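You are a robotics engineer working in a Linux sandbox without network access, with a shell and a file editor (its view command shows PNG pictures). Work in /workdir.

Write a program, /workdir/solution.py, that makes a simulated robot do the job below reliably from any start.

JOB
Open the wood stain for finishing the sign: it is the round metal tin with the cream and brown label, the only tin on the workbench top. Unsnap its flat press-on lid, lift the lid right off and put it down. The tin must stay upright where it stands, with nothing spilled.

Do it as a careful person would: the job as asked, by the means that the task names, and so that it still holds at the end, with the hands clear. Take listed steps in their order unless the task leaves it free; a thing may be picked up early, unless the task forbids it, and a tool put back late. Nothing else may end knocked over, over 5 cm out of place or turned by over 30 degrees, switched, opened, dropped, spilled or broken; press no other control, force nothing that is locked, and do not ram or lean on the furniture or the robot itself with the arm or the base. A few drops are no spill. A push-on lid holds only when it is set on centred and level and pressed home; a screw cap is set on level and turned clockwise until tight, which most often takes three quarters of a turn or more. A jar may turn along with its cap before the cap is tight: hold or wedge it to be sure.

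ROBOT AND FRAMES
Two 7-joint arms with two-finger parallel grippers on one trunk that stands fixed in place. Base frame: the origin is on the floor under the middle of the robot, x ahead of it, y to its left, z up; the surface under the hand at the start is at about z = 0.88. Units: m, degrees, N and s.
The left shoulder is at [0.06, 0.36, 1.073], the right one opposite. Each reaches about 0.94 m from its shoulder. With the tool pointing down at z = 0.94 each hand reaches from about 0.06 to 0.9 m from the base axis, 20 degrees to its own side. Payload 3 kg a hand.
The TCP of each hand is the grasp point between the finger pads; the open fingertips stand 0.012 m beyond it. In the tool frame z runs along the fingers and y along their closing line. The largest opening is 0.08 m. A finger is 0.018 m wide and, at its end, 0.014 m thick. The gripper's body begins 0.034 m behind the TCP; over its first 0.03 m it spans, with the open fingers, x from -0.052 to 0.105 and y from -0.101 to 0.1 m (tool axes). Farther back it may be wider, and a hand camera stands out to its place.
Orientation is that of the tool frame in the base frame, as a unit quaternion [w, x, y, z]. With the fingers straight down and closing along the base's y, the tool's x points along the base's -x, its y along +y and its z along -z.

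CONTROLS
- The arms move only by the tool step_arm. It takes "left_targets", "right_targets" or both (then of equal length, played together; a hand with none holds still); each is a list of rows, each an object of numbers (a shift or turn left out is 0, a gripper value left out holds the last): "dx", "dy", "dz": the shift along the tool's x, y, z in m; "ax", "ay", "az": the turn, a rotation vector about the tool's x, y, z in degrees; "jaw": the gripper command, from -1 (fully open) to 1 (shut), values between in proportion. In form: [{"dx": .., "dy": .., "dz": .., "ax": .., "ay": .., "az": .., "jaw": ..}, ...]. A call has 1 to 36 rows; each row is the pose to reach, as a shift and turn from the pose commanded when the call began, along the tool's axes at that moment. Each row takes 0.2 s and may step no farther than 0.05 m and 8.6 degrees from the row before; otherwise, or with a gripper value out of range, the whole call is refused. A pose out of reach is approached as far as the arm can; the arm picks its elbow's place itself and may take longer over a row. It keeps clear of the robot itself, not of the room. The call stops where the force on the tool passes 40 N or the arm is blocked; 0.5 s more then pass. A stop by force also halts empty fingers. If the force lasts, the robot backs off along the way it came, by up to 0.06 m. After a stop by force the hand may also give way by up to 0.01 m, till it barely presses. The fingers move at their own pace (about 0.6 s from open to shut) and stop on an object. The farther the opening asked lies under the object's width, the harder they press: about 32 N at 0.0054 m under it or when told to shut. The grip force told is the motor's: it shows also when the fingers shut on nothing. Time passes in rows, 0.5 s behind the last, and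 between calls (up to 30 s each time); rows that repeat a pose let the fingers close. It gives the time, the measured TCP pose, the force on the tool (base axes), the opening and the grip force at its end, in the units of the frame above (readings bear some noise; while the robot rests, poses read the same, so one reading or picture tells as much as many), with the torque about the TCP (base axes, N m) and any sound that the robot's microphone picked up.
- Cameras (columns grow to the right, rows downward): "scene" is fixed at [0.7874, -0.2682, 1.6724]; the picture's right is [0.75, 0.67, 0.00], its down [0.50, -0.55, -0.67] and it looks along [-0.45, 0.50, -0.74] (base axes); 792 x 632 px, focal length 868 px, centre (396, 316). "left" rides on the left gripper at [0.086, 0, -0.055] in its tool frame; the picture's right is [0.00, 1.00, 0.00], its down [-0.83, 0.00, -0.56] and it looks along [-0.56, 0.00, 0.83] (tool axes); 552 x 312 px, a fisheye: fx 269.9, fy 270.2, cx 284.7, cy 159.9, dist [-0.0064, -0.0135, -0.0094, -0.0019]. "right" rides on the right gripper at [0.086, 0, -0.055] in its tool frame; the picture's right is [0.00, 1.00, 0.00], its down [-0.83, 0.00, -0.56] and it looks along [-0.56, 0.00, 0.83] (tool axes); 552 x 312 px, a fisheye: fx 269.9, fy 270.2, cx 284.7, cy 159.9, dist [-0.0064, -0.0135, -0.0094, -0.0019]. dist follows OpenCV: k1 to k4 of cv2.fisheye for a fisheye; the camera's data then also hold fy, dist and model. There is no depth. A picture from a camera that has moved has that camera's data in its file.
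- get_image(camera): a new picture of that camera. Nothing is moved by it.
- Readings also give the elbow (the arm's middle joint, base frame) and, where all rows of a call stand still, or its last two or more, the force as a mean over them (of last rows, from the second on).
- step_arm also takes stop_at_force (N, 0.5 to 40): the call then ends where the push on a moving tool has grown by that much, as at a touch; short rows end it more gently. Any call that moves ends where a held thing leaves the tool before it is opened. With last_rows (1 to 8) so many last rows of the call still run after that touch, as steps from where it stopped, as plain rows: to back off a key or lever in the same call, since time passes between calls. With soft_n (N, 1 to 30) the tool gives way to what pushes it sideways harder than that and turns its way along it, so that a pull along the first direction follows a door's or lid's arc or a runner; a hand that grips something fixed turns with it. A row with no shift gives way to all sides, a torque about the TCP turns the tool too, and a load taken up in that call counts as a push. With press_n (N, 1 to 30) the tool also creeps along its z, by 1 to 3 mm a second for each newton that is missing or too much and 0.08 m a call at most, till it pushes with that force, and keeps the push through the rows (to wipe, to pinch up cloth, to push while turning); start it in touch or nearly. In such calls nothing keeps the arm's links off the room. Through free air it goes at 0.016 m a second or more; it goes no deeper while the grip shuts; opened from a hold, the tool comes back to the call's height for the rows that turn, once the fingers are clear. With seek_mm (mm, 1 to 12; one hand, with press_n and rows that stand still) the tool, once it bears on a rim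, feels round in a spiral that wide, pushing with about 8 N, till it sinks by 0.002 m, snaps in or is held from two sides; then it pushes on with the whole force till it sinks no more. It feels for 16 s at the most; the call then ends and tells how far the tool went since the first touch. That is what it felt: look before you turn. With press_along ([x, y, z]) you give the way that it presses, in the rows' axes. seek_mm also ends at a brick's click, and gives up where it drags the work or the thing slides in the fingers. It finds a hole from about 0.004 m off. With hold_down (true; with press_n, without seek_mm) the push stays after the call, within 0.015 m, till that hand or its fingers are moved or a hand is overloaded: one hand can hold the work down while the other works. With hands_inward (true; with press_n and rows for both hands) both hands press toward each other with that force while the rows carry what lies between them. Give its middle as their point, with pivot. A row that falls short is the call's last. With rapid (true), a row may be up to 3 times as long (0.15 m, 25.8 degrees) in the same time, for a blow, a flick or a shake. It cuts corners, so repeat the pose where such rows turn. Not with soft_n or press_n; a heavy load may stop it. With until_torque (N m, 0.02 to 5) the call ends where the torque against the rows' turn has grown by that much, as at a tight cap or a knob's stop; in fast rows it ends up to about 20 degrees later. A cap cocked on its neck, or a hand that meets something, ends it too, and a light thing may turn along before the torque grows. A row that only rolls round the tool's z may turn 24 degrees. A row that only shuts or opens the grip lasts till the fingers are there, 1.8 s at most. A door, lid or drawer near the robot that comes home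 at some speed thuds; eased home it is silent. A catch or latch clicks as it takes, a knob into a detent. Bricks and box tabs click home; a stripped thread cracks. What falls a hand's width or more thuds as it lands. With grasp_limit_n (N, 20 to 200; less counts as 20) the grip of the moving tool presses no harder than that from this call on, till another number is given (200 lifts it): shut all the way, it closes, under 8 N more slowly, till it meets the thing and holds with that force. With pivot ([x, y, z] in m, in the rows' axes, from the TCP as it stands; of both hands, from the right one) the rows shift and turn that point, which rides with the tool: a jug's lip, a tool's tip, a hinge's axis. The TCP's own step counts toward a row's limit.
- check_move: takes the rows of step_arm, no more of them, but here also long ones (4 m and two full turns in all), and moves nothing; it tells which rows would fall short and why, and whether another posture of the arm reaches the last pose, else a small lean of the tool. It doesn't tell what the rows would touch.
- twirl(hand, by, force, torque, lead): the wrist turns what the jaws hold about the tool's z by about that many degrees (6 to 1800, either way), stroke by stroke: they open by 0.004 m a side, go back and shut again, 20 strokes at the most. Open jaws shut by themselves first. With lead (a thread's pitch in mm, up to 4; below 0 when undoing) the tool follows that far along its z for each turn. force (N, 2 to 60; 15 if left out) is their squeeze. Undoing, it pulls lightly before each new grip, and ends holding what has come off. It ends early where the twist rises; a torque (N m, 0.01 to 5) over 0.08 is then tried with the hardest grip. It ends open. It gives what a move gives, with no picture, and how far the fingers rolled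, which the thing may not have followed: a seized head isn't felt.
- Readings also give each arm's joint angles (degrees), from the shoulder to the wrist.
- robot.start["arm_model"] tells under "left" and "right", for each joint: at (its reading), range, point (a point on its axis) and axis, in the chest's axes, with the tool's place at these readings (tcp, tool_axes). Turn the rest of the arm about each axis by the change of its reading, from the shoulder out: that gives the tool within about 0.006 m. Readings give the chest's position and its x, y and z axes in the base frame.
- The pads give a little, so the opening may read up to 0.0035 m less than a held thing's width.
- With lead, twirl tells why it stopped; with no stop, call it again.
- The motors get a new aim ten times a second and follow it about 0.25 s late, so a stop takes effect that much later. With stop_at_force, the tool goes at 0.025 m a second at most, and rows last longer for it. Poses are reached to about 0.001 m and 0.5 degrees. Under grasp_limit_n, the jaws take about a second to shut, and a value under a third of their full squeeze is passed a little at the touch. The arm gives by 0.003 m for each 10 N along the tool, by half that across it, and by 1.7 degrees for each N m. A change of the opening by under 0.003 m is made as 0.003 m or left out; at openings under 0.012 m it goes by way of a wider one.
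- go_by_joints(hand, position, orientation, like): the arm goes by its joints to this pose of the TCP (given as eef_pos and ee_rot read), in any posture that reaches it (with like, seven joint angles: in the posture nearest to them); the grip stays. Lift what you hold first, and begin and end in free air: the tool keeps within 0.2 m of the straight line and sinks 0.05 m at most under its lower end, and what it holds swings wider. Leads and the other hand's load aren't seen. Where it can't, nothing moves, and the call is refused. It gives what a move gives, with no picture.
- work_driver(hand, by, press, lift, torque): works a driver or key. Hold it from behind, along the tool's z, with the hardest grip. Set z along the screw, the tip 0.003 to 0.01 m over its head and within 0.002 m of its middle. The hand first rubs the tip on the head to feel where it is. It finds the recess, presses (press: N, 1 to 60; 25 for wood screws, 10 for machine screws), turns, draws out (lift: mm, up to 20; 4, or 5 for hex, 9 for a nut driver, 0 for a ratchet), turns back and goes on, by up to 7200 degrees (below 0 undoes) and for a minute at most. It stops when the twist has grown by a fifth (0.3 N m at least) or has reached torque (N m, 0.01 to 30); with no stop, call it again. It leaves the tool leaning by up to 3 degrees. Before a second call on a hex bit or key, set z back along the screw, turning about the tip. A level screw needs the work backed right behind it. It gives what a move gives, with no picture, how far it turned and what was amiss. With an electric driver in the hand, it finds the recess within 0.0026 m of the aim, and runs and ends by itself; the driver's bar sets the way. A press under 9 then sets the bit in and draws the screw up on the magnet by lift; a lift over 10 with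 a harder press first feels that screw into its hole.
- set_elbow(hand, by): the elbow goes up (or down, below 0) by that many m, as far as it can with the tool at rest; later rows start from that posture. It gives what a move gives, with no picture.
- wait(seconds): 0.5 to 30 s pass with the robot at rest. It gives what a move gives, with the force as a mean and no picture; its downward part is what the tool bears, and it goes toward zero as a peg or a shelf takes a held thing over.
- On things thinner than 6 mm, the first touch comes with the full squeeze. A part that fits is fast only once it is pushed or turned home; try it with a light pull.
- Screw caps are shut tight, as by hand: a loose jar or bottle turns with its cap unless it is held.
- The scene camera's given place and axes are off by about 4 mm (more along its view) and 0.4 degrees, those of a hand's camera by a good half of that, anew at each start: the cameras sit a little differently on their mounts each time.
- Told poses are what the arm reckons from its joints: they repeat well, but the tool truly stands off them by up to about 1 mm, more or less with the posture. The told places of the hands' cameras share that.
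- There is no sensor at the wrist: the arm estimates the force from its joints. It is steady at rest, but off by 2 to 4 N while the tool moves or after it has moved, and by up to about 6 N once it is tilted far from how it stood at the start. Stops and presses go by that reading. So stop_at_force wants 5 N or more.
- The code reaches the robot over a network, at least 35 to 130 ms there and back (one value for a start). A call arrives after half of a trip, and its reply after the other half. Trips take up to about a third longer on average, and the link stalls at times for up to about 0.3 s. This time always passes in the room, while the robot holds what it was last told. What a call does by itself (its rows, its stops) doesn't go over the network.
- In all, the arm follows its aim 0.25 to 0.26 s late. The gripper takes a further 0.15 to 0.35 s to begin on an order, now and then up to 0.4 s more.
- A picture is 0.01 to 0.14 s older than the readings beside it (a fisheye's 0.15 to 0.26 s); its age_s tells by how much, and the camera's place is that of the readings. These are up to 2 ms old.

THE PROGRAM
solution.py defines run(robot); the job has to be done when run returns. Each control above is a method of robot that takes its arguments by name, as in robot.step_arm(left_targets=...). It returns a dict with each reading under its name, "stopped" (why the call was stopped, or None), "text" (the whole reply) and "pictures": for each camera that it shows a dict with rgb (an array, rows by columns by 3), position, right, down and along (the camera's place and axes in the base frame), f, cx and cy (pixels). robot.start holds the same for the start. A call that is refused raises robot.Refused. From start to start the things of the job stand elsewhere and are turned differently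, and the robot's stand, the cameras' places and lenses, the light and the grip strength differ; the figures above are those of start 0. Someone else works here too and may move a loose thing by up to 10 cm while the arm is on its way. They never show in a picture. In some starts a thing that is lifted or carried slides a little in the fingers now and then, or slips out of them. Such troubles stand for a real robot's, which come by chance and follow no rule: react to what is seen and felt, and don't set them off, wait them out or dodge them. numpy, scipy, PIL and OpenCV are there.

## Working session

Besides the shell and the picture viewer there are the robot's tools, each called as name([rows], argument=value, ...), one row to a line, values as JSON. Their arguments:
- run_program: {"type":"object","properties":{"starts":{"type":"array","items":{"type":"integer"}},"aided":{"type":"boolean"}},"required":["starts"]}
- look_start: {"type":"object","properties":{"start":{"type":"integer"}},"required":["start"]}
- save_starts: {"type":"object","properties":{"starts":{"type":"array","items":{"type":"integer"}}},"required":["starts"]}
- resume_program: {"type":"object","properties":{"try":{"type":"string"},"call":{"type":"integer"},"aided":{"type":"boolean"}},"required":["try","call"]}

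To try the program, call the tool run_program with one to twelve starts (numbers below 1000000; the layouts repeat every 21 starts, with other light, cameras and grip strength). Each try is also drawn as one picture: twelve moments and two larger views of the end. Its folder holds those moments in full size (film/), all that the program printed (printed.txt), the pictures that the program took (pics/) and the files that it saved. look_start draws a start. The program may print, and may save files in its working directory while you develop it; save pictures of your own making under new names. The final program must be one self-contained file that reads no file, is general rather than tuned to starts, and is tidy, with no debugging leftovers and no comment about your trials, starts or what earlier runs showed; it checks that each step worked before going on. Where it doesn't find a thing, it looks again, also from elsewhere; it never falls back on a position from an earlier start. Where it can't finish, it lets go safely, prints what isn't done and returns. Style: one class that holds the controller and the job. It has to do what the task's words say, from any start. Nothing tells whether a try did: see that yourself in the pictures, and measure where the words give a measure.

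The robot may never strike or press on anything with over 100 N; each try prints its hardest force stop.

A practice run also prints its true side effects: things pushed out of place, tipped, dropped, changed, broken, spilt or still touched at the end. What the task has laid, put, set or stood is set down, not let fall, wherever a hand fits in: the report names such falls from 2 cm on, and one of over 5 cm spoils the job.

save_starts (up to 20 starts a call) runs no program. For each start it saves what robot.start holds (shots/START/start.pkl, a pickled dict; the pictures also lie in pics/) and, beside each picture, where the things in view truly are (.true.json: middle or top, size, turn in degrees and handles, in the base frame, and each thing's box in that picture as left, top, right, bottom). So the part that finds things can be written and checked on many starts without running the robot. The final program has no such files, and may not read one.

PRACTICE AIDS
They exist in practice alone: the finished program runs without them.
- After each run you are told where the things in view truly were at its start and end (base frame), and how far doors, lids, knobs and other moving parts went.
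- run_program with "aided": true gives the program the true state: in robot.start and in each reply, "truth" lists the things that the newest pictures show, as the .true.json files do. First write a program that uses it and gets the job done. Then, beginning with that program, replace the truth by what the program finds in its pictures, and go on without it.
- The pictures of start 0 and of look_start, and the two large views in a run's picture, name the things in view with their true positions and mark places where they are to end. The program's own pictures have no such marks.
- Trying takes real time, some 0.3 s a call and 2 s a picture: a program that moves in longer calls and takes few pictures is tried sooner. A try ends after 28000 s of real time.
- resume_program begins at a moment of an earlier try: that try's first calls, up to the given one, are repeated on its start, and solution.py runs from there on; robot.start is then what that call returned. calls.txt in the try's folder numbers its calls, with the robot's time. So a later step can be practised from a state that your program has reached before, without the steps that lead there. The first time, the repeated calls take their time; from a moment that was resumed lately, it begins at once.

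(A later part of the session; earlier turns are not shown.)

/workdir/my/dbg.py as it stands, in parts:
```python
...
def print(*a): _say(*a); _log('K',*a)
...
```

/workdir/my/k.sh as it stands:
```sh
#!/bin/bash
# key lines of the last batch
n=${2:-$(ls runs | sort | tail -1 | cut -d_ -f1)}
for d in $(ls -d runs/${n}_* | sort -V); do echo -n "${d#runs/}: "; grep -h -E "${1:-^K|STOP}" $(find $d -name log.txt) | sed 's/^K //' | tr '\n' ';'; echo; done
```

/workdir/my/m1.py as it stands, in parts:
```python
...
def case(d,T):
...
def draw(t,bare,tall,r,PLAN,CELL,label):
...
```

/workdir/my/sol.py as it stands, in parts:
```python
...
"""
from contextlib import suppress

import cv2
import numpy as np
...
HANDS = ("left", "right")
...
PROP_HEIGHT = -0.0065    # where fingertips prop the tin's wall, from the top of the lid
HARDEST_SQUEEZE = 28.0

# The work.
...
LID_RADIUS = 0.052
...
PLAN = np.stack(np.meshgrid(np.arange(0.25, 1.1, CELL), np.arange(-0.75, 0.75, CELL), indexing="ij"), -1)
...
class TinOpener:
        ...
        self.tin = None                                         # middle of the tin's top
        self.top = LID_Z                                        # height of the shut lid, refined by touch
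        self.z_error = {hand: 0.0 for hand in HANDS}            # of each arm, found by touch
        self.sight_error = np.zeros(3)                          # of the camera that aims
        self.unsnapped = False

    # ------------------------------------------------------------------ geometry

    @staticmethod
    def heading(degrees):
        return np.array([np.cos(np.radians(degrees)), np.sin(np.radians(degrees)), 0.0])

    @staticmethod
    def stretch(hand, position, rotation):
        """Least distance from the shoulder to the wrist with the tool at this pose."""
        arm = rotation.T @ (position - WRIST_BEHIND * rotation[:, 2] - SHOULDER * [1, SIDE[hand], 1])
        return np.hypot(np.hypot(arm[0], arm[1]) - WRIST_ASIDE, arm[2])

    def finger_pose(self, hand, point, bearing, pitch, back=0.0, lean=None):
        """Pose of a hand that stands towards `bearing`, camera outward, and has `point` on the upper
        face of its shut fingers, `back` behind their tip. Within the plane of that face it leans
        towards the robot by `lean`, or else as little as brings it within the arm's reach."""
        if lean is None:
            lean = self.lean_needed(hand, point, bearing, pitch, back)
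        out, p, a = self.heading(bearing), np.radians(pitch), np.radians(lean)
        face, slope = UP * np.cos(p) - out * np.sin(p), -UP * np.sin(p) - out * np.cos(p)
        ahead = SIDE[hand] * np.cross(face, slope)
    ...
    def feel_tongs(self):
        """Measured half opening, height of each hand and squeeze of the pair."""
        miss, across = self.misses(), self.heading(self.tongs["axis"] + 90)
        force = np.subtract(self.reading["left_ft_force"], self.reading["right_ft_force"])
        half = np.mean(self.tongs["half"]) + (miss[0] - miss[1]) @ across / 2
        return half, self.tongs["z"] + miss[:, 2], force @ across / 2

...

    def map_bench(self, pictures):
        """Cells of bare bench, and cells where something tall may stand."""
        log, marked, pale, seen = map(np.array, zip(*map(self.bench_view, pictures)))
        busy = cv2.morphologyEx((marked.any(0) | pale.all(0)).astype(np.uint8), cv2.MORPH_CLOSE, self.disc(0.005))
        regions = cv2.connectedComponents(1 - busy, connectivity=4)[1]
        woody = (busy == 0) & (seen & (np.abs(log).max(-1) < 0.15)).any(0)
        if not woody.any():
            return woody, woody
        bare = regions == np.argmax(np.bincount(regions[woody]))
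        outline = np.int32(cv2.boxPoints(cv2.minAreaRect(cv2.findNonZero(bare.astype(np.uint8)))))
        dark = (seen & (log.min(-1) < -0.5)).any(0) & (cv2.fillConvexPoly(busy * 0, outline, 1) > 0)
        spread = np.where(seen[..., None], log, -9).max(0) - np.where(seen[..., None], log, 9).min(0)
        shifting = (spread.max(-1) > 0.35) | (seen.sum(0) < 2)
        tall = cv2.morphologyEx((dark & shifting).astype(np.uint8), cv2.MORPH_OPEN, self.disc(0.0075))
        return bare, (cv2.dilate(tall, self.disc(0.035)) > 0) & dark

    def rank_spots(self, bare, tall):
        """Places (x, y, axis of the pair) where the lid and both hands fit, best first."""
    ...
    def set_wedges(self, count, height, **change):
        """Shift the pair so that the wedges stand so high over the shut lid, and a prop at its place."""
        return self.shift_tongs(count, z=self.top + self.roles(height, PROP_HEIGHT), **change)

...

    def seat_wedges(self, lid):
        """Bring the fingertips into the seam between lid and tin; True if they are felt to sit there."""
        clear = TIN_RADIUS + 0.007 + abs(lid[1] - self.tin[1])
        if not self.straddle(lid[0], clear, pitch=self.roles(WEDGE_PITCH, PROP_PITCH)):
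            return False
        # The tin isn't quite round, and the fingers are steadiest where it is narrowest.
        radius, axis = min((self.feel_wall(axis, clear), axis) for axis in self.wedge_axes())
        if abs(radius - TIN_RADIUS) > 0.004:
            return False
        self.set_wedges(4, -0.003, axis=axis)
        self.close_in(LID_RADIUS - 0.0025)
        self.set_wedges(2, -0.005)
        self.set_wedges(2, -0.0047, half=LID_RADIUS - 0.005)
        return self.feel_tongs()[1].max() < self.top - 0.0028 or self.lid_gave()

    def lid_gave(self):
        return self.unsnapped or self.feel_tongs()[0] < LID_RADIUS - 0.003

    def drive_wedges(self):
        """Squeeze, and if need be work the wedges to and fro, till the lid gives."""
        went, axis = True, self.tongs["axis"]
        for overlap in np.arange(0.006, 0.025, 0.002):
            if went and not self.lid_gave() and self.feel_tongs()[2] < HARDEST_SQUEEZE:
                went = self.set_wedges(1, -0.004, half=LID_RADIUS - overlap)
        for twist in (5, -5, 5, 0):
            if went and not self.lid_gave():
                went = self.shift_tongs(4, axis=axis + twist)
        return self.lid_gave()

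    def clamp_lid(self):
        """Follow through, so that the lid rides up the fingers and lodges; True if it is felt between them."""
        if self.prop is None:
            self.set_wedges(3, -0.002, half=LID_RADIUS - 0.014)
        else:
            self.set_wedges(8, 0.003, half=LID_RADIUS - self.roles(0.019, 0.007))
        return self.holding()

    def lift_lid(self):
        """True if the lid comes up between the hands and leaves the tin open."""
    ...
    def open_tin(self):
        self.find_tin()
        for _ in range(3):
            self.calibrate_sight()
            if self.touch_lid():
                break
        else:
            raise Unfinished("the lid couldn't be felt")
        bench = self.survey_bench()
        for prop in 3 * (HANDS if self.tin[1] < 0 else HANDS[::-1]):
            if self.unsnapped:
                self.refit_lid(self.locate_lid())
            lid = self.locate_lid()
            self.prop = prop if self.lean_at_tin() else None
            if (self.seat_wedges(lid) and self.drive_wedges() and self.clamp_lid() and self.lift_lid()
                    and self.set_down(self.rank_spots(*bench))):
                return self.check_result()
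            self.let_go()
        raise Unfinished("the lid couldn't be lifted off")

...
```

```bash
cd /workdir && bash my/k.sh | cut -c1-260; echo; sed -n 1,200p runs/054_start353/log.txt | cut -c1-250
```

```text
054_start324: touch True 1001.9;loc  ;seat True 0.0;drive True P o12;clamp True h44.0 H15;lift True ;down True [ 540. -380.] 15;Done: the tin stands open and its lid lies on the bench.;
054_start325: touch True 1001.3;loc  ;seat True 0.0;drive True P o12;clamp True h43.9 H13;lift True ;down True [615. 150.] -60;Done: the tin stands open and its lid lies on the bench.;
054_start326: touch True 1001.7;loc  ;seat True -11.0;drive True P o12;clamp True h43.9 H12;lift True ;down True [610. 305.] -15;Done: the tin stands open and its lid lies on the bench.;
054_start327: touch True 1001.6;loc  ;seat True 11.0;drive True P o12;clamp True h45.8 H17;lift True ;down True [565. 355.] -15;Done: the tin stands open and its lid lies on the bench.;
054_start328: touch True 1001.3;loc  ;seat True 11.0;drive True P o12;clamp True h45.4 H16;lift True ;down True [ 545. -335.] 15;Done: the tin stands open and its lid lies on the bench.;
054_start329: touch True 1001.3;loc  ;seat True 0.0;drive True P o8;clamp True h44.6 H14;lift True ;down True [ 595. -335.] 15;Done: the tin stands open and its lid lies on the bench.;
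054_start330: touch True 1001.7;loc  ;seat True 0.0;drive True P o12;clamp True h44.0 H14;lift True ;down True [ 540. -380.] 15;Done: the tin stands open and its lid lies on the bench.;
054_start331: touch True 1001.5;loc  ;seat True 0.0;drive True P o12;clamp True h45.3 H17;lift True ;down True [ 595. -290.] 0;Done: the tin stands open and its lid lies on the bench.;
054_start332: cal  lean10;touch True 1001.7;loc  ;seat True 12.0;drive True P o8;clamp True h44.7 H12;lift True ;down True [ 425. -345.] -30;Done: the tin stands open and its lid lies on the bench.;
054_start335: touch True 1001.3;loc  ;seat True -11.0;drive True P o12;clamp True h43.7 H12;lift True ;down True [ 545. -340.] 0;Done: the tin stands open and its lid lies on the bench.;
054_start343: touch True 1001.7;loc  ;seat True 11.0;drive True P o10;clamp True h43.7 H13;lift True ;down True [585. 310.] -30;Done: the tin stands open and its lid lies on the bench.;
054_start353: cal  lean11;touch True 1001.4;loc  ;seat True 12.0;STOP stopped in row 5 (right hand): the force on the tool passed its limit at 74 N (t;drive True P o18;clamp True h42.2 H11;lift True ;down False [ 425. -345.] -45;Not done: the lid isn't seen on

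K cal  lean11
  cmd h31.0 z13.0 a0 | h30.7 z[13.  12.9] H1 
  cmd h31.0 z13.0 a0 | h31.0 z[13.1 12.9] H1 
  cmd h31.0 z7.0 a0 | h31.2 z[9.  9.8] H0 
  cmd h50.0 z50.0 a0 | h50.5 z[50.6 50.3] H2 
K touch True 1001.4
K loc  
  cmd h60.0 z-7.5 a0 | h60.1 z[-7.9 -7.3] H2 
  cmd h60.0 z-7.5 a12 | h60.0 z[-7.5 -6.9] H1 
  cmd h60.0 z-7.5 a12 | h60.2 z[-7.8 -8.4] H2 
  cmd h49.5 z-7.5 a12 | h52.5 z[-8.6 -7.5] H7 
  cmd h60.0 z-7.5 a12 | h60.0 z[-7.3 -7.8] H1 
W r12=52.5
  cmd h60.0 z[-3.  -6.5] a12 | h60.0 z[-2.8 -7.1] H2 
  cmd h60.0 z[-3.  -6.5] a12 | h60.2 z[-3.6 -6.6] H1 
  cmd h49.5 z[-3.  -6.5] a12 | h52.6 z[-3.9 -6.7] H7 
  cmd h49.5 z[-5.  -6.5] a12 | h52.7 z[-5.3 -6.7] H7 
  cmd h47.0 z[-4.7 -6.5] a12 | h52.4 z[-5.8 -6.2] H11 
K seat True 12.0
  cmd h46.0 z[-4.  -6.5] a12 | h52.3 z[-4.4 -5.4] H13 
  cmd h44.0 z[-4.  -6.5] a12 | h52.1 z[-4.9 -5.3] H16 
  cmd h42.0 z[-4.  -6.5] a12 | h52.1 z[-4.8 -5.2] H19 
  cmd h40.0 z[-4.  -6.5] a12 | h51.8 z[-4.5 -4.9] H22 
  cmd h38.0 z[-4.  -6.5] a12 | h51.3 z[-5.  -4.6] H24 
  cmd h36.0 z[-4.  -6.5] a12 | h51.1 z[-4.9 -4.3] H27 
  cmd h34.0 z[-4.  -6.5] a12 | h51.0 z[-4.8 -4.3] H30 
  cmd h34.0 z[-4.  -6.5] a17 | h50.9 z[-5.4 -4.6] H30 
STOP stopped in row 5 (right hand): the force on the tool passed its limit at 74 N (t
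   txt heard: pop
  cmd h34.0 z[-4.  -6.5] a7 | h39.8 z[-5.6  2.2] H5 P
K drive True P o18
  cmd h39.0 z[ 3.  -6.5] a7 | h42.2 z[-1.4 -1.3] H11 P
K clamp True h42.2 H11
  cmd h39.0 z50.0 a7 | h40.7 z[47.3 53. ] H10 P
K lift True 
   txt heard: thud
  cmd h46.0 z63.0 a-45 | h43.9 z[65.5 62.6] H0 P
K down False [ 425. -345.] -45
  cmd h39.0 z50.0 a7 | h37.1 z[51.8 46.9] H1 P
  cmd h39.0 z4.0 a7 | h37.0 z[6.1 1.7] H1 P
  cmd h60.0 z4.0 a7 | h58.0 z[5.7 2.4] H1 P
  cmd h72.0 z60.0 a7 | h69.9 z[61.9 57.3] H2 P
K Not done: the lid isn't seen on the tin, and it hasn't been set down
```

View /workdir/runs/054_start353/film.png

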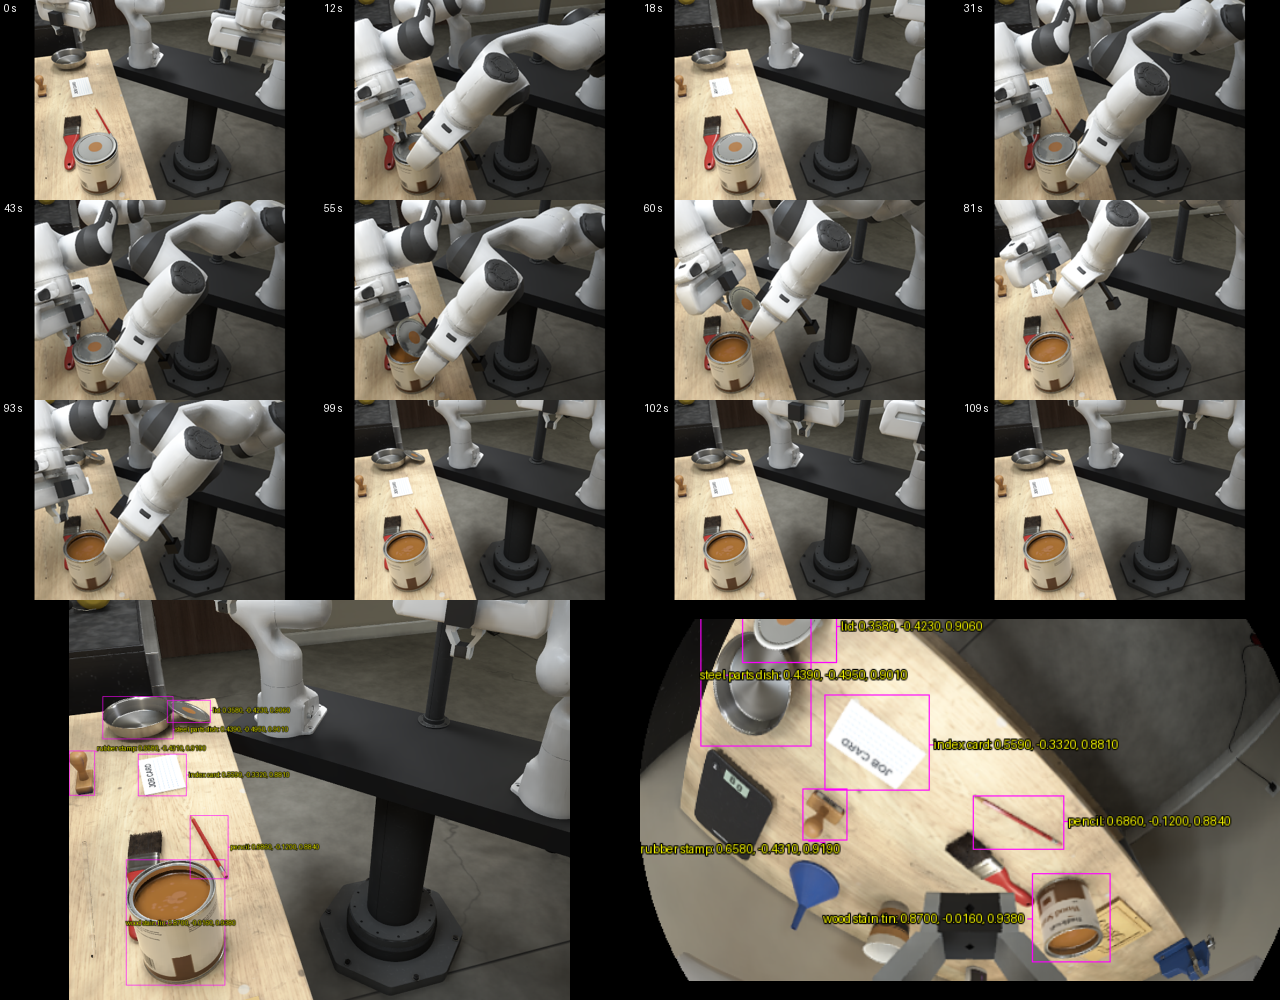

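```bash
cd /workdir && cat > my/far.py <<'EOF'
import glob,re,sys
for d in sorted(glob.glob('runs/0*')):
    n=int(d[5:8]); s=int(d.split('start')[1])
    if n<int(sys.argv[1]) or s%21!=17: continue
    L=open(d+'/log.txt').read().splitlines()
    out=[];on=False
    for l in L:
        if l.startswith('W r'): on=True; out.append(l[2:]); continue
        if l.startswith('K touch'): out.append(l[8:])
        m=re.match(r'\s+cmd h([\d.]+) z(\[.*?\]|\S+) a(\S+) \| h([\d.]+) z\[(.*?)\] H(\S+) ?(P?)',l)
        if m and m.group(1)=='31.0' and float(m.group(2))<10: out.append('t'+','.join(m.group(5).split()))
        if m and on and float(m.group(1))<55: out.append('%s:%s/%s%s'%(m.group(1).rstrip('0').rstrip('.'),m.group(4),','.join(m.group(5).split()),m.group(7)))
        if l.startswith('K lift'): out.append(l[2:]); break
        if l.startswith('STOP'): out.append('STOP')
        if l.startswith('K seat False'): out.append('SEATFAIL'); on=False
    print(d[5:],' '.join(out)); print()
EOF
python my/far.py 50
```

```text
050_start143 t9.4,9.7 True 1001.5 r12=52.4 49.5:52.1/-3.5,-6.7 49.5:52.0/-3.6,-6.6 47:52.1/-3.6,-6. 46:52.0/-3.5,-6.5 44:49.9/-0.9,-5.8P 39:39.4/2.1,-4.4P

050_start164 t10.2,10.2 True 1002.2 r12=52.5 49.5:51.6/-2.2,-6.5 49.5:51.6/-2.3,-6.4 47:51.4/-2.1,-7. 46:51.2/-1.9,-6.6 44:50.2/-0.8,-5.8 42:49.6/-0.6,-5.7 40:49.0/0.2,-5.7 38:48.2/0.9,-5.7 39:44.6/5.5,-5.8 39:39.4/50.4,49.5 lift False lid-tin [0. 0. 0.] tilt 0 tin [0.861, 0.023]

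050_start185 t9.8,10.1 True 1001.9 r12=52.0 49.5:51.7/-2.7,-5.8 49.5:51.6/-4.2,-5.4 47:51.4/-4.3,-5.4 46:51.3/-4.3,-5.3 44:49.2/-1.6,-5.4P 39:45.3/4.9,-6.1P 39:46.1/50.9,49.1P lift True lid-tin [-67.  -4.  62.] tilt 9 tin [0.865, 0.01]

050_start206 t9.9,9.8 True 1001.8 r12=52.3 49.5:52.0/-3.3,-6.2 49.5:51.9/-4.5,-6.1 47:51.7/-4.4,-5.9 46:51.6/-4.3,-5.9 44:49.5/-1.5,-5.9P 39:45.5/5.2,-7.4P 39:46.3/50.2,49.2P lift True lid-tin [-69.  -6.  64.] tilt 7 tin [0.865, 0.013]

051_start143 t9.3,9.6 True 1001.4 r12=52.4 49.5:52.1/-2.9,-6.9 49.5:52.1/-4.4,-6.9 47:51.8/-4.,-6.4 46:51.8/-4.,-5.8 44:48.8/-0.4,-5.7P 39:44.7/4.7,-7.9P 39:45.8/50.4,49.5P lift True lid-tin [-72.  -7.  65.] tilt 6 tin [0.866, 0.013]

051_start164 t10.6,10.5 True 1002.6 r12=52.6 49.5:51.3/-2.1,-6.2 49.5:51.3/-2.2,-6.2 47:50.9/-1.9,-6.1 SEATFAIL r-15=52.8 49.5:52.4/-7.3,-3.1 49.5:52.2/-7.3,-5. 47:52.0/-6.9,-4.9 46:52.0/-7.2,-4.8 44:52.0/-7.2,-4.7 42:51.9/-6.9,-4.5 40:47.1/-6.4,0.3P 39:45.1/-7.5,4.4P 39:45.7/49.7,50.5P lift True lid-tin [-81.   6.  68.] tilt 5 tin [0.868, 0.021]

051_start17 t10.5,8.7 t10.,8.5 True 1001.2 r12=52.2 49.5:52.0/-2.8,-6. 49.5:51.9/-4.5,-6. 47:51.7/-5.1,-5.7 46:51.7/-5.1,-5.7 44:48.2/-0.7,-5.5P 39:44.0/6.,-6.9P 39:44.8/50.8,49.9P lift True lid-tin [-66.  -7.  67.] tilt 5 tin [0.867, 0.014]

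051_start185 t10.,10.4 True 1002.2 r12=52.3 49.5:52.1/-2.8,-6. 49.5:51.8/-4.5,-6. 47:51.5/-4.3,-5.6 46:51.5/-4.3,-5.7 44:49.2/-1.8,-5.6P 39:44.8/4.7,-7.3P 39:45.5/49.8,50.5P lift True lid-tin [-70.  -6.  65.] tilt 5 tin [0.866, 0.011]

051_start206 t10.,9.8 True 1001.9 r12=52.4 49.5:52.0/-3.2,-6.2 49.5:51.8/-4.7,-6.2 47:51.7/-4.6,-5.7 46:51.6/-4.6,-5.7 44:51.5/-4.2,-5.6 42:48.3/-0.4,-5.5P 39:44.8/4.4,-5.8P 39:45.5/50.2,49.6P lift True lid-tin [-68.  -7.  65.] tilt 6 tin [0.864, 0.013]

051_start227 t9.7,9.9 True 1001.8 r12=52.2 49.5:52.1/-3.3,-7.2 49.5:52.0/-4.3,-7.2 47:51.7/-4.4,-6.3 46:51.7/-4.3,-5.8 44:51.6/-4.2,-5.7 42:48.0/-0.7,-5.4P 39:45.0/4.9,-7.6P 39:45.8/50.6,49.2P lift True lid-tin [-73.  -5.  65.] tilt 7 tin [0.865, 0.015]

051_start248 t9.7,10.6 True 1002.1 r12=52.0 49.5:51.8/-2.3,-6. 49.5:51.6/-3.7,-6. 47:51.4/-3.7,-6. 46:49.3/-0.9,-5.6P 39:44.6/5.4,-7.3P 39:45.3/51.1,49.6P lift True lid-tin [-68.  -5.  64.] tilt 6 tin [0.866, 0.01]

051_start38 t9.1,10.1 True 1001.5 r12=52.6 49.5:52.5/-2.5,-6.2 49.5:52.7/-4.3,-6.2 47:52.2/-3.7,-6. 46:52.0/-2.6,-5.9 44:51.9/-2.2,-5.9 42:51.7/-2.2,-5.6 40:51.6/-2.,-5.6 38:51.6/-2.1,-5.4 36:51.4/-2.4,-5.5 34:46.9/1.4,-5.2P 39:46.7/4.6,-6.2P 39:46.2/50.,50.8P lift True lid-tin [-74.  -8.  68.] tilt 17 tin [0.867, 0.012]

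051_start59 t10.5,10.4 True 1002.5 r12=51.8 49.5:51.8/-2.5,-6.4 49.5:51.7/-4.3,-6.4 47:51.4/-4.4,-6.9 46:51.3/-3.7,-6.6 44:51.2/-4.1,-5.8 42:51.0/-4.2,-5.8 40:47.6/-0.5,-5.6P 39:44.1/5.3,-9.1P 39:45.0/51.4,48.7P lift True lid-tin [-70.  -6.  65.] tilt 7 tin [0.866, 0.013]

051_start80 t10.,10.1 True 1002.1 r12=52.4 49.5:52.2/-2.4,-6.5 49.5:52.1/-3.9,-6.5 47:51.8/-4.7,-5.8 46:49.4/-1.4,-6.5P 39:45.4/5.7,-7.7P 39:45.6/51.,49.P lift True lid-tin [-73.  -7.  64.] tilt 7 tin [0.864, 0.014]

052_start311 t9.9,9.8 True 1001.8 r12=52.0 49.5:51.9/-3.2,-6.4 49.5:51.8/-3.9,-6.4 47:51.6/-4.,-6.9 46:51.5/-4.,-6.1 44:48.7/-0.4,-6.4P 39:44.5/4.9,-8.9P 39:45.3/50.7,49.5P lift True lid-tin [-66.  -5.  64.] tilt 6 tin [0.866, 0.009]

053_start269 t9.9,10.6 True 1002.2 r12=52.8 49.5:52.3/-3.8,-6.1 49.5:52.3/-3.9,-6.1 47:52.0/-3.7,-6. 46:51.9/-3.6,-6. 44:52.0/-3.6,-5.8 42:49.2/-0.5,-5.3P 39:45.3/5.1,-8.2P 39:46.1/50.6,49.9P lift True 

053_start290 t10.,10.1 True 1002.0 r12=51.9 49.5:51.9/-3.6,-6.4 49.5:51.7/-4.3,-6.4 47:51.5/-4.4,-5.9 46:51.4/-4.3,-5.8 44:51.1/-4.2,-5.6 42:51.0/-4.3,-5.5 40:46.2/1.5,-4.3P 39:43.5/4.4,-7.2P 39:43.1/49.3,50.2P lift True 

054_start332 t9.8,9.7 True 1001.7 r12=52.2 49.5:51.9/-3.5,-6.5 49.5:51.9/-3.5,-6.5 47:51.6/-3.4,-6.1 46:51.5/-3.4,-5.8 44:49.0/-0.4,-5.4P 39:44.7/5.5,-7.3P 39:45.5/51.1,49.9P lift True 

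054_start353 t9.,9.8 True 1001.4 r12=52.5 49.5:52.6/-3.9,-6.7 49.5:52.7/-5.3,-6.7 47:52.4/-5.8,-6.2 46:52.3/-4.4,-5.4 44:52.1/-4.9,-5.3 42:52.1/-4.8,-5.2 40:51.8/-4.5,-4.9 38:51.3/-5.,-4.6 36:51.1/-4.9,-4.3 34:51.0/-4.8,-4.3 34:50.9/-5.4,-4.6 STOP 34:39.8/-5.6,2.2P 39:42.2/-1.4,-1.3P 39:40.7/47.3,53.P lift True 
```

```bash
cd /workdir && cat > my/near.py <<'EOF'
import glob,re,sys
for d in sorted(glob.glob('runs/0*')):
    n=int(d[5:8]); s=int(d.split('start')[1])
    if n<20 or s%21==17 or n==52: continue
    try: L=open(d+'/log.txt').read().splitlines()
    except: continue
    out=[];on=False;rs=[];seq=[]
    for l in L:
        if l.startswith('W r'): on=True; rs.append(float(l.split('=')[1])); seq=[]; continue
        if l.startswith('K touch'): out.append(l[13:])
        m=re.match(r'\s+cmd h([\d.]+) z(\[.*?\]|\S+) a(\S+) \| h([\d.]+) z\[(.*?)\] H(\S+) ?(P?)',l)
        if m and on and float(m.group(1))<55: seq.append(m)
        if l.startswith('K seat'): 
            if len(seq)>=3: out.append('r%.1f %s>%s h%s'%(min(rs),','.join(seq[0].group(5).split()),','.join(seq[2].group(5).split()),seq[2].group(4)))
            if 'False' in l: out.append('SEATFAIL')
            seq=[]
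        if l.startswith('K drive'):
            pre=[m for m in seq if not m.group(7)]
            out.append('n%d H%s'%(len(pre),pre[-1].group(6) if pre else '-')); on=False; rs=[]
        if l.startswith('STOP'): out.append('STOP')
        if l.startswith('K lift False'): out.append('LIFTFAIL')
    print(d[5:],' '.join(out))
EOF
python my/near.py
```

```text
028_start42 top 1001.9 dz 0.4
028_start43 top 1001.5 dz -0.2
028_start44 top 1001.3 dz -0.1
028_start45 top 1001.7 dz 0.2
028_start46 top 1001.6 dz 0.0
028_start47 top 1001.3 dz -0.0
028_start49 top 1001.4 dz 0.0
028_start51 top 1001.5 dz 0.2 STOP
028_start52 top 1001.6 dz 0.1
028_start53 top 1001.2 dz 0.1
032_start0 top 1002.2 dz 0.2 STOP
032_start10 top 1002.3 dz -0.1
032_start2 top 1001.9 dz -0.4
032_start4 top 1002.1 dz 0.4
032_start51 top 1002.3 dz -0.0
032_start9 top 1002.3 dz -0.3
033_start0 top 1001.9 dz 0.1
033_start9 top 1002.2 dz -0.2
034_start9 top 1002.7 dz -0.2
035_start12 1001.5 n0 H-
035_start18 1001.2 n0 H-
035_start19 1001.0 n0 H-
035_start20 1001.7 n0 H-
035_start3 1001.6 n0 H-
035_start7 1001.4 n0 H-
043_start13 1001.4 r52.5 -2.7,-2.7>-3.8,-3.8 h51.7 n2 H16 r52.4 -3.,-2.9>-3.7,-3.9 h51.7 n0 H- r52.4 -2.1,-2.8>-4.1,-3.9 h51.6 n0 H- r52.4 -2.8,-3.>-4.1,-3.6 h51.6 n0 H- r52.4 -3.4,-2.8>-4.9,-1.7 h49.3 n0 H- r52.3 -3.8,-3.1>-5.2,-1.9 h50.4 SEATFAIL r52.3 -3.2,-3.>-3.1,-1.6 h49.2 n0 H-
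043_start14 1001.7 r52.7 -3.4,-2.6>-4.,-3.9 h51.7 n2 H15 r52.5 -3.1,-2.7>-3.2,-2.7 h50.1 n0 H- r52.3 -3.,-2.7>-4.1,-3.1 h49.8 n0 H- r52.5 -1.9,-3.2>-2.3,-3.6 h49.6 n0 H- r52.4 -3.8,-2.7>-3.5,-2.6 h48.7 n0 H- r52.4 -3.4,-3.2>-4.2,-4. h51.7 n2 H14 r52.4 -3.2,-2.4>-4.9,-2. h50.5 SEATFAIL r52.4 -3.3,-3.1>-4.,-3.4 h50.2 n0 H- r52.4 -2.9,-2.6>-4.1,-3.9 h51.6 n0 H- r52.4 -2.7,-2.9>-4.3,-3.4 h50.9 n0 H-
044_start13 1001.4 r52.4 -3.2,-2.7>-4.1,-3.7 h51.5 n3 H20 r52.4 -3.,-2.9>-3.8,-3.7 h51.7 n3 H19 r52.3 -2.9,-3.2>-4.1,-3.8 h51.7 n2 H15 r52.4 -2.6,-3.4>-4.,-3.9 h51.7 n3 H17
044_start16 1001.7 r52.8 -2.1,-2.9>-4.,-3.6 h52.0 n2 H14 r52.6 -3.2,-3.4>-3.7,-3.8 h51.8 n2 H14 r52.6 -2.9,-3.4>-3.8,-3.7 h51.8 n2 H14 r52.5 -3.9,-3.5>-3.9,-4. h52.0 n2 H14
046_start294 1001.6 r52.7 -2.7,-2.7>-3.8,-3.8 h51.6 n1 H14
046_start295 1001.7 r52.4 -2.9,-2.9>-3.8,-3.7 h51.4 n2 H15
046_start296 1001.4 r52.3 -2.9,-2.6>-3.5,-3.8 h51.7 n1 H14
046_start297 1001.4 r52.4 -3.2,-2.7>-4.,-3.9 h51.6 n3 H19
046_start298 1001.3 r52.2 -2.7,-3.4>-3.9,-3.9 h51.7 n2 H15
046_start299 1001.1 r52.6 -3.1,-2.5>-3.8,-3.7 h51.8 n3 H21
046_start300 1001.7 r52.5 -2.7,-2.7>-3.9,-3.7 h51.7 n3 H22
046_start301 1001.0 r52.5 -2.8,-3.1>-3.9,-3.8 h51.6 n3 H19
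046_start302 1002.1 r52.9 -3.1,-2.5>-3.8,-3.6 h52.4 n3 H19
046_start303 1001.4 r52.5 -3.2,-3.3>-3.7,-3.8 h51.7 n2 H15
046_start304 1001.5 r53.0 -2.5,-2.5>-3.6,-3.5 h52.0 n2 H19
046_start305 1000.9 r52.8 -3.6,-2.8>-3.7,-3.8 h51.9 n2 H15
053_start314 1001.8 r52.4 -3.4,-3.1>-3.8,-4.1 h51.4 n2 H17
053_start315 1001.4 r52.4 -2.7,-3.5>-3.7,-3.9 h51.6 n2 H18
053_start316 1001.3 r52.7 -2.6,-2.3>-4.1,-3.7 h51.8 n1 H13
053_start317 1001.8 r52.3 -3.1,-2.5>-3.5,-3.9 h51.4 n2 H17
053_start318 1001.3 r52.7 -3.7,-2.9>-3.7,-3.6 h51.8 n3 H21
053_start319 1001.0 r52.9 -2.9,-2.8>-3.6,-3.9 h52.0 n2 H16
053_start320 1001.7 r52.4 -2.7,-3.5>-4.,-4. h51.7 n2 H16
053_start321 1001.4 r52.4 -3.1,-2.7>-4.2,-3.9 h51.7 n2 H17
053_start322 1001.4 r52.9 -3.,-2.7>-3.6,-4. h51.8 n2 H16 STOP
053_start323 1001.6 r52.1 -3.1,-1.9>-3.8,-3.9 h51.1 n1 H11
054_start324 1001.9 r52.2 -3.6,-3.>-3.6,-3.7 h51.3 n3 H21
054_start325 1001.3 r52.3 -2.7,-2.2>-3.7,-3.9 h51.3 n3 H19
054_start326 1001.7 r52.7 -2.8,-2.6>-3.8,-3.9 h51.6 n3 H18
054_start327 1001.6 r52.6 -3.9,-3.>-3.8,-3.9 h51.8 n3 H20
054_start328 1001.3 r52.7 -2.9,-3.>-3.7,-3.9 h51.8 n3 H19
054_start329 1001.3 r53.1 -2.2,-2.7>-3.7,-3.5 h52.5 n1 H12
054_start330 1001.7 r52.7 -2.9,-3.1>-3.8,-4. h51.9 n3 H21
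054_start331 1001.5 r52.5 -3.2,-3.>-3.8,-4. h51.7 n3 H19
054_start335 1001.3 r52.6 -2.3,-3.>-3.9,-3.9 h51.6 n3 H20
054_start343 1001.7 r52.3 -3.9,-3.2>-3.9,-3.7 h51.5 n2 H15
```

```bash
cd /workdir && cat > my/m2.py <<'EOF'
import sys; sys.path.insert(0,'my')
from m1 import *
m=importlib.import_module(sys.argv[1]); T=m.TinOpener
tiles=[]
for d in sorted(glob.glob('runs/05*'),reverse=True):
    s=int(d.split('start')[1])
    if s%21!=17: continue
    c=case(d,T)
    if not c: continue
    t,ps=c
    bare,tall=t.map_bench(ps); r=t.rank_spots(bare,tall)
    print(d,np.round(r[0],3),len(r), open(d+'/calls.txt').read().count('check_move'))
    v=draw(t,bare,tall,r,m.PLAN,m.CELL,str(s))
    tiles.append(cv2.resize(v[:,110:],None,fx=2,fy=2))
    if len(tiles)==8: break
while len(tiles)%4: tiles.append(tiles[0]*0)
cv2.imwrite('my/v.png',np.vstack([np.hstack(tiles[i:i+4]) for i in range(0,len(tiles),4)]))
EOF
python my/m2.py sol
```

```text
runs/054_start353 [  0.425  -0.345 -30.   ] 1463 3
runs/054_start332 [  0.575  -0.195 -30.   ] 1351 4
runs/053_start290 [ 0.57  -0.205  0.   ] 1312 4
runs/053_start269 [ 0.57  -0.205  0.   ] 1119 4
runs/052_start311 [  0.42  -0.35 -30.  ] 1070 2
runs/051_start80 [  0.575  -0.205 -30.   ] 1162 0
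runs/051_start59 [  0.57  -0.2  -30.  ] 1006 0
runs/051_start38 [  0.42   -0.345 -45.   ] 1204 0
```

View /workdir/my/v.png

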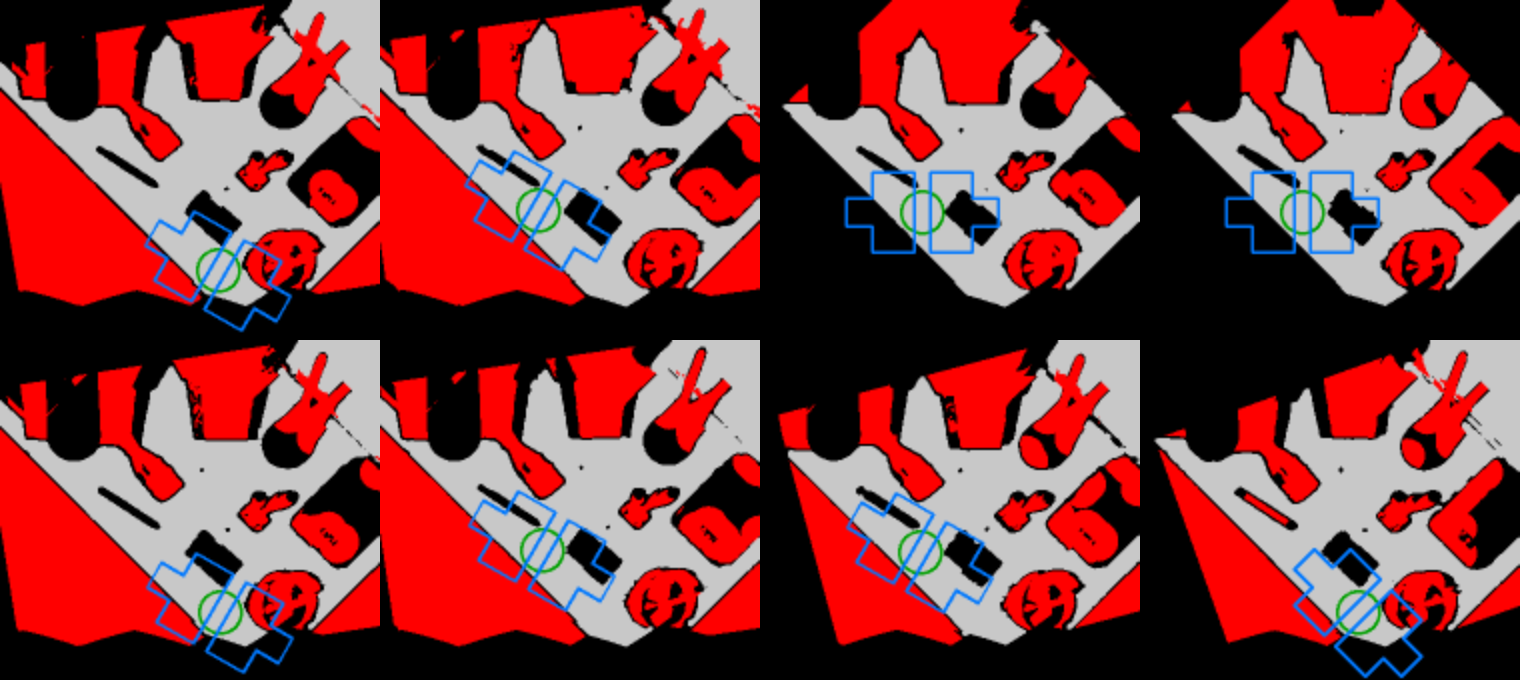

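```bash
cd /workdir && python - <<'EOF'
s=open('my/sol.py').read()
def rep(a,b,n=1):
    global s
    assert s.count(a)==n,(a,s.count(a))
    s=s.replace(a,b)
rep('''        outline = np.int32(cv2.boxPoints(cv2.minAreaRect(cv2.findNonZero(bare.astype(np.uint8)))))
        dark = (seen & (log.min(-1) < -0.5)).any(0) & (cv2.fillConvexPoly(busy * 0, outline, 1) > 0)
''','''        dark = (seen & (log.min(-1) < -0.5)).any(0) & self.behind_front_edge(bare)
''')
rep('''    def map_bench(self, pictures):
''','''    @staticmethod
    def behind_front_edge(bare):
        """Cells behind the longest side of the bare bench that faces the robot; the rest is floor."""
        outline = cv2.approxPolyDP(cv2.convexHull(cv2.findNonZero(bare.astype(np.uint8))), 3, True)[:, 0]
        corners = PLAN[outline[:, 1], outline[:, 0]]
        inward = (np.roll(corners, -1, 0) - corners)[:, ::-1] * [1, -1]
        front = np.argmax((inward * corners).sum(1))
        return (PLAN - corners[front]) @ inward[front] > 0

    def map_bench(self, pictures):
''')
open('my/sol.py','w').write(s)
EOF
python my/m2.py sol; cp my/v.png my/a.png; python my/m1.py sol
```

```text
runs/054_start353 [ 0.57  -0.205  0.   ] 1463 3
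runs/054_start332 [  0.555  -0.21  -30.   ] 1351 4
runs/053_start290 [ 0.57  -0.205  0.   ] 1312 4
runs/053_start269 [ 0.57  -0.205  0.   ] 1119 4
runs/052_start311 [ 0.57  -0.205  0.   ] 1070 2
runs/051_start80 [ 0.575 -0.205  0.   ] 1162 0
runs/051_start59 [ 0.57 -0.2   0.  ] 1006 0
runs/051_start38 [ 0.51 -0.24 15.  ] 1204 0
0 runs/053_start315 [ 0.545 -0.285  0.   ]
1 runs/053_start316 [ 0.545 -0.34   0.   ]
2 runs/053_start317 [ 0.545 -0.34   0.   ]
3 runs/053_start318 [  0.605   0.33  -60.   ]
4 runs/053_start319 [0.575 0.275 0.   ]
5 runs/053_start320 [  0.555   0.315 -15.   ]
6 runs/053_start321 [ 0.545 -0.335  0.   ]
7 runs/054_start343 [  0.585   0.31  -30.   ]
8 runs/053_start323 [ 0.545 -0.335  0.   ]
9 runs/054_start324 [ 0.54 -0.38 15.  ]
10 runs/054_start325 [ 0.585 -0.355 30.   ]
11 runs/054_start326 [  0.61    0.305 -15.   ]
12 runs/054_start327 [  0.565   0.355 -15.   ]
13 runs/054_start328 [ 0.545 -0.335 15.   ]
14 runs/054_start329 [ 0.595 -0.335 15.   ]
15 runs/054_start330 [ 0.54 -0.38 15.  ]
16 runs/054_start331 [ 0.595 -0.29   0.   ]
17 runs/054_start353 [ 0.57  -0.205  0.   ]
18 runs/052_start312 [ 0.54 -0.38 15.  ]
19 runs/052_start313 [ 0.54 -0.31 30.  ]
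20 runs/054_start335 [ 0.545 -0.34   0.   ]
```

View /workdir/my/a.png

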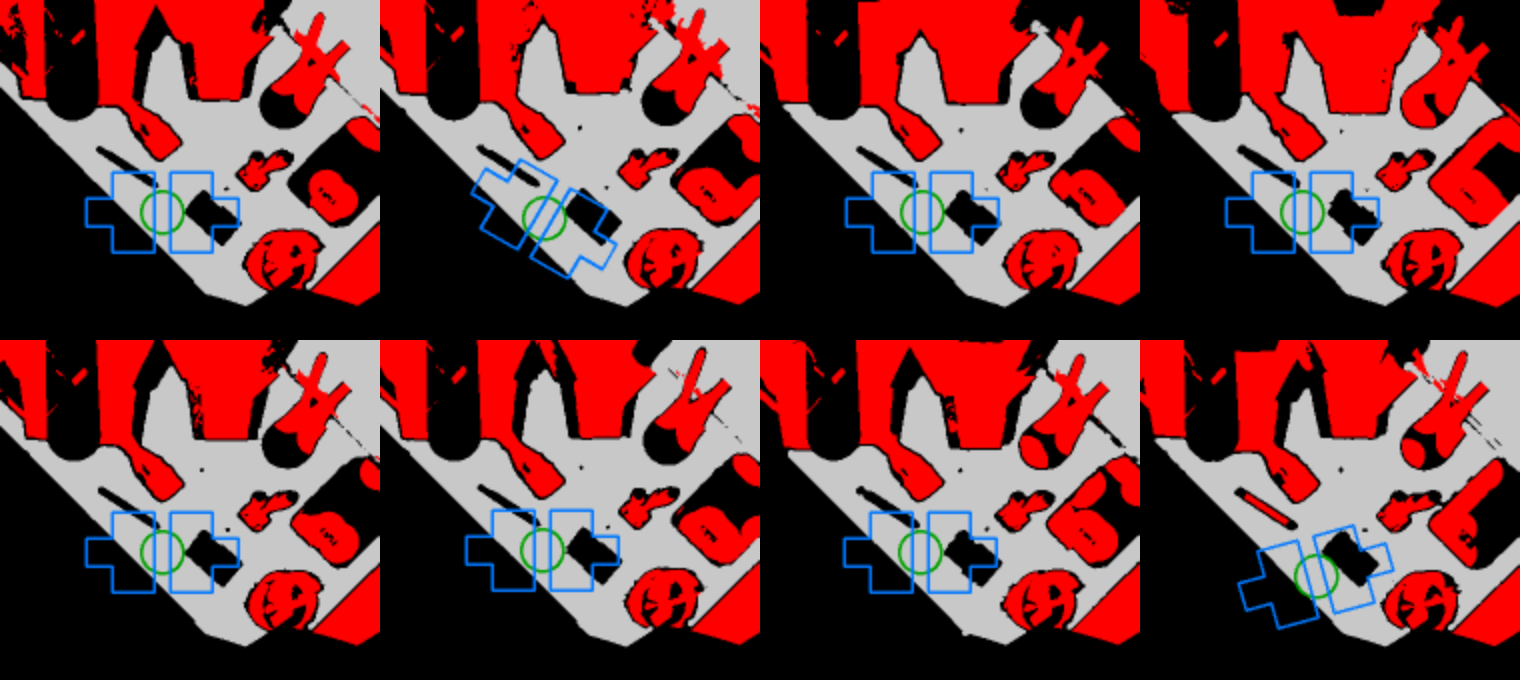

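View /workdir/my/v.png

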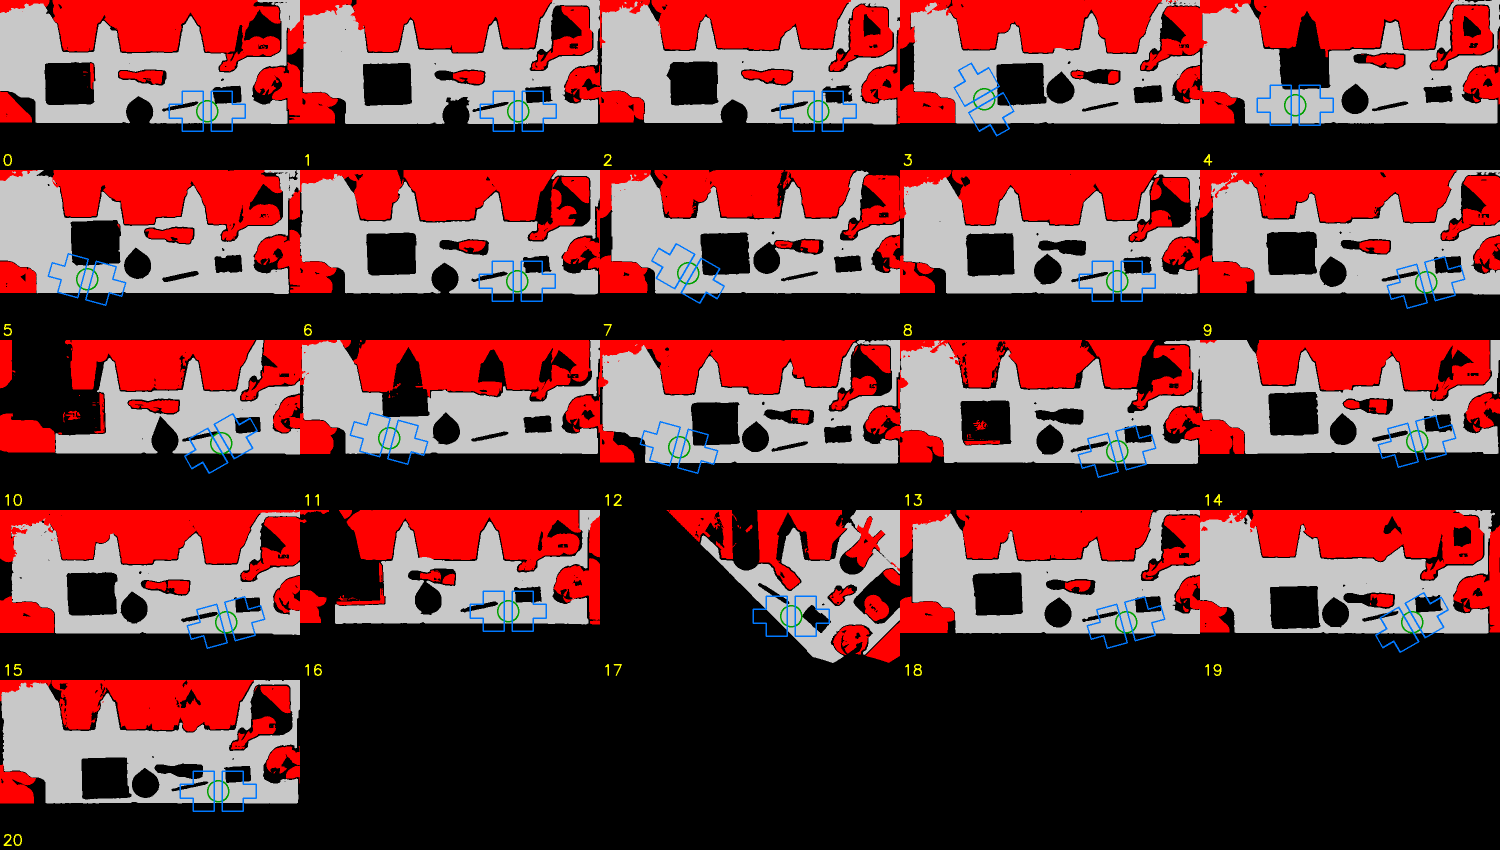

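```bash
cd /workdir && python - <<'EOF'
s=open('my/sol.py').read()
def rep(a,b,n=1):
    global s
    assert s.count(a)==n,(a,s.count(a))
    s=s.replace(a,b)
rep('''HARDEST_SQUEEZE = 28.0
''','''
# For each attempt: how far under the lid's top the wedges first meet its edge, and how hard they may squeeze.
ATTEMPTS = ((0.003, 24), (0.003, 26), (0.0022, 28), (0.0022, 28), (0.0036, 30), (0.0036, 30))
''')
rep('def seat_wedges(self, lid):','def seat_wedges(self, lid, depth):')
rep('self.set_wedges(4, -0.003, axis=axis)','self.set_wedges(4, -depth, axis=axis)')
rep('''        self.set_wedges(2, -0.005)
''','''        self.set_wedges(2, -0.005)    # down the lid's edge, onto the tin's rim
''')
rep('''        return self.feel_tongs()[1].max() < self.top - 0.0028 or self.lid_gave()
''','''        depths = [self.top - z for hand, z in zip(HANDS, self.feel_tongs()[1]) if hand != self.prop]
        return 0.0028 < min(depths) and max(depths) < 0.0054 or self.lid_gave()
''')
a=s.index('    def drive_wedges(self):'); b=s.index('    def clamp_lid(self):')
s=s[:a]+'''    def drive_wedges(self, limit):
        """Squeeze step by step, up to a force; True if the lid gives."""
        for overlap in np.arange(0.006, 0.025, 0.002):
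            if self.lid_gave() or self.feel_tongs()[2] > limit:
                break
            if not self.set_wedges(1, -0.004, half=LID_RADIUS - overlap):
                break
        return self.lid_gave()

'''+s[b:]
rep('''        for prop in 3 * (HANDS if self.tin[1] < 0 else HANDS[::-1]):
''','''        props = cycle(HANDS if self.tin[1] < 0 else HANDS[::-1])
        for (depth, limit), prop in zip(ATTEMPTS, props):
''')
rep('''            if (self.seat_wedges(lid) and self.drive_wedges() and self.clamp_lid() and self.lift_lid()
''','''            if (self.seat_wedges(lid, depth) and self.drive_wedges(limit) and self.clamp_lid() and self.lift_lid()
''')
rep('from contextlib import suppress\n','from contextlib import suppress\nfrom itertools import cycle\n')
open('my/sol.py','w').write(s)
EOF
awk 'length>120{print FILENAME": "FNR}' my/sol.py; cat my/sol.py my/dbg.py > solution.py; python -c "import solution"
```

```text
(no output)
```

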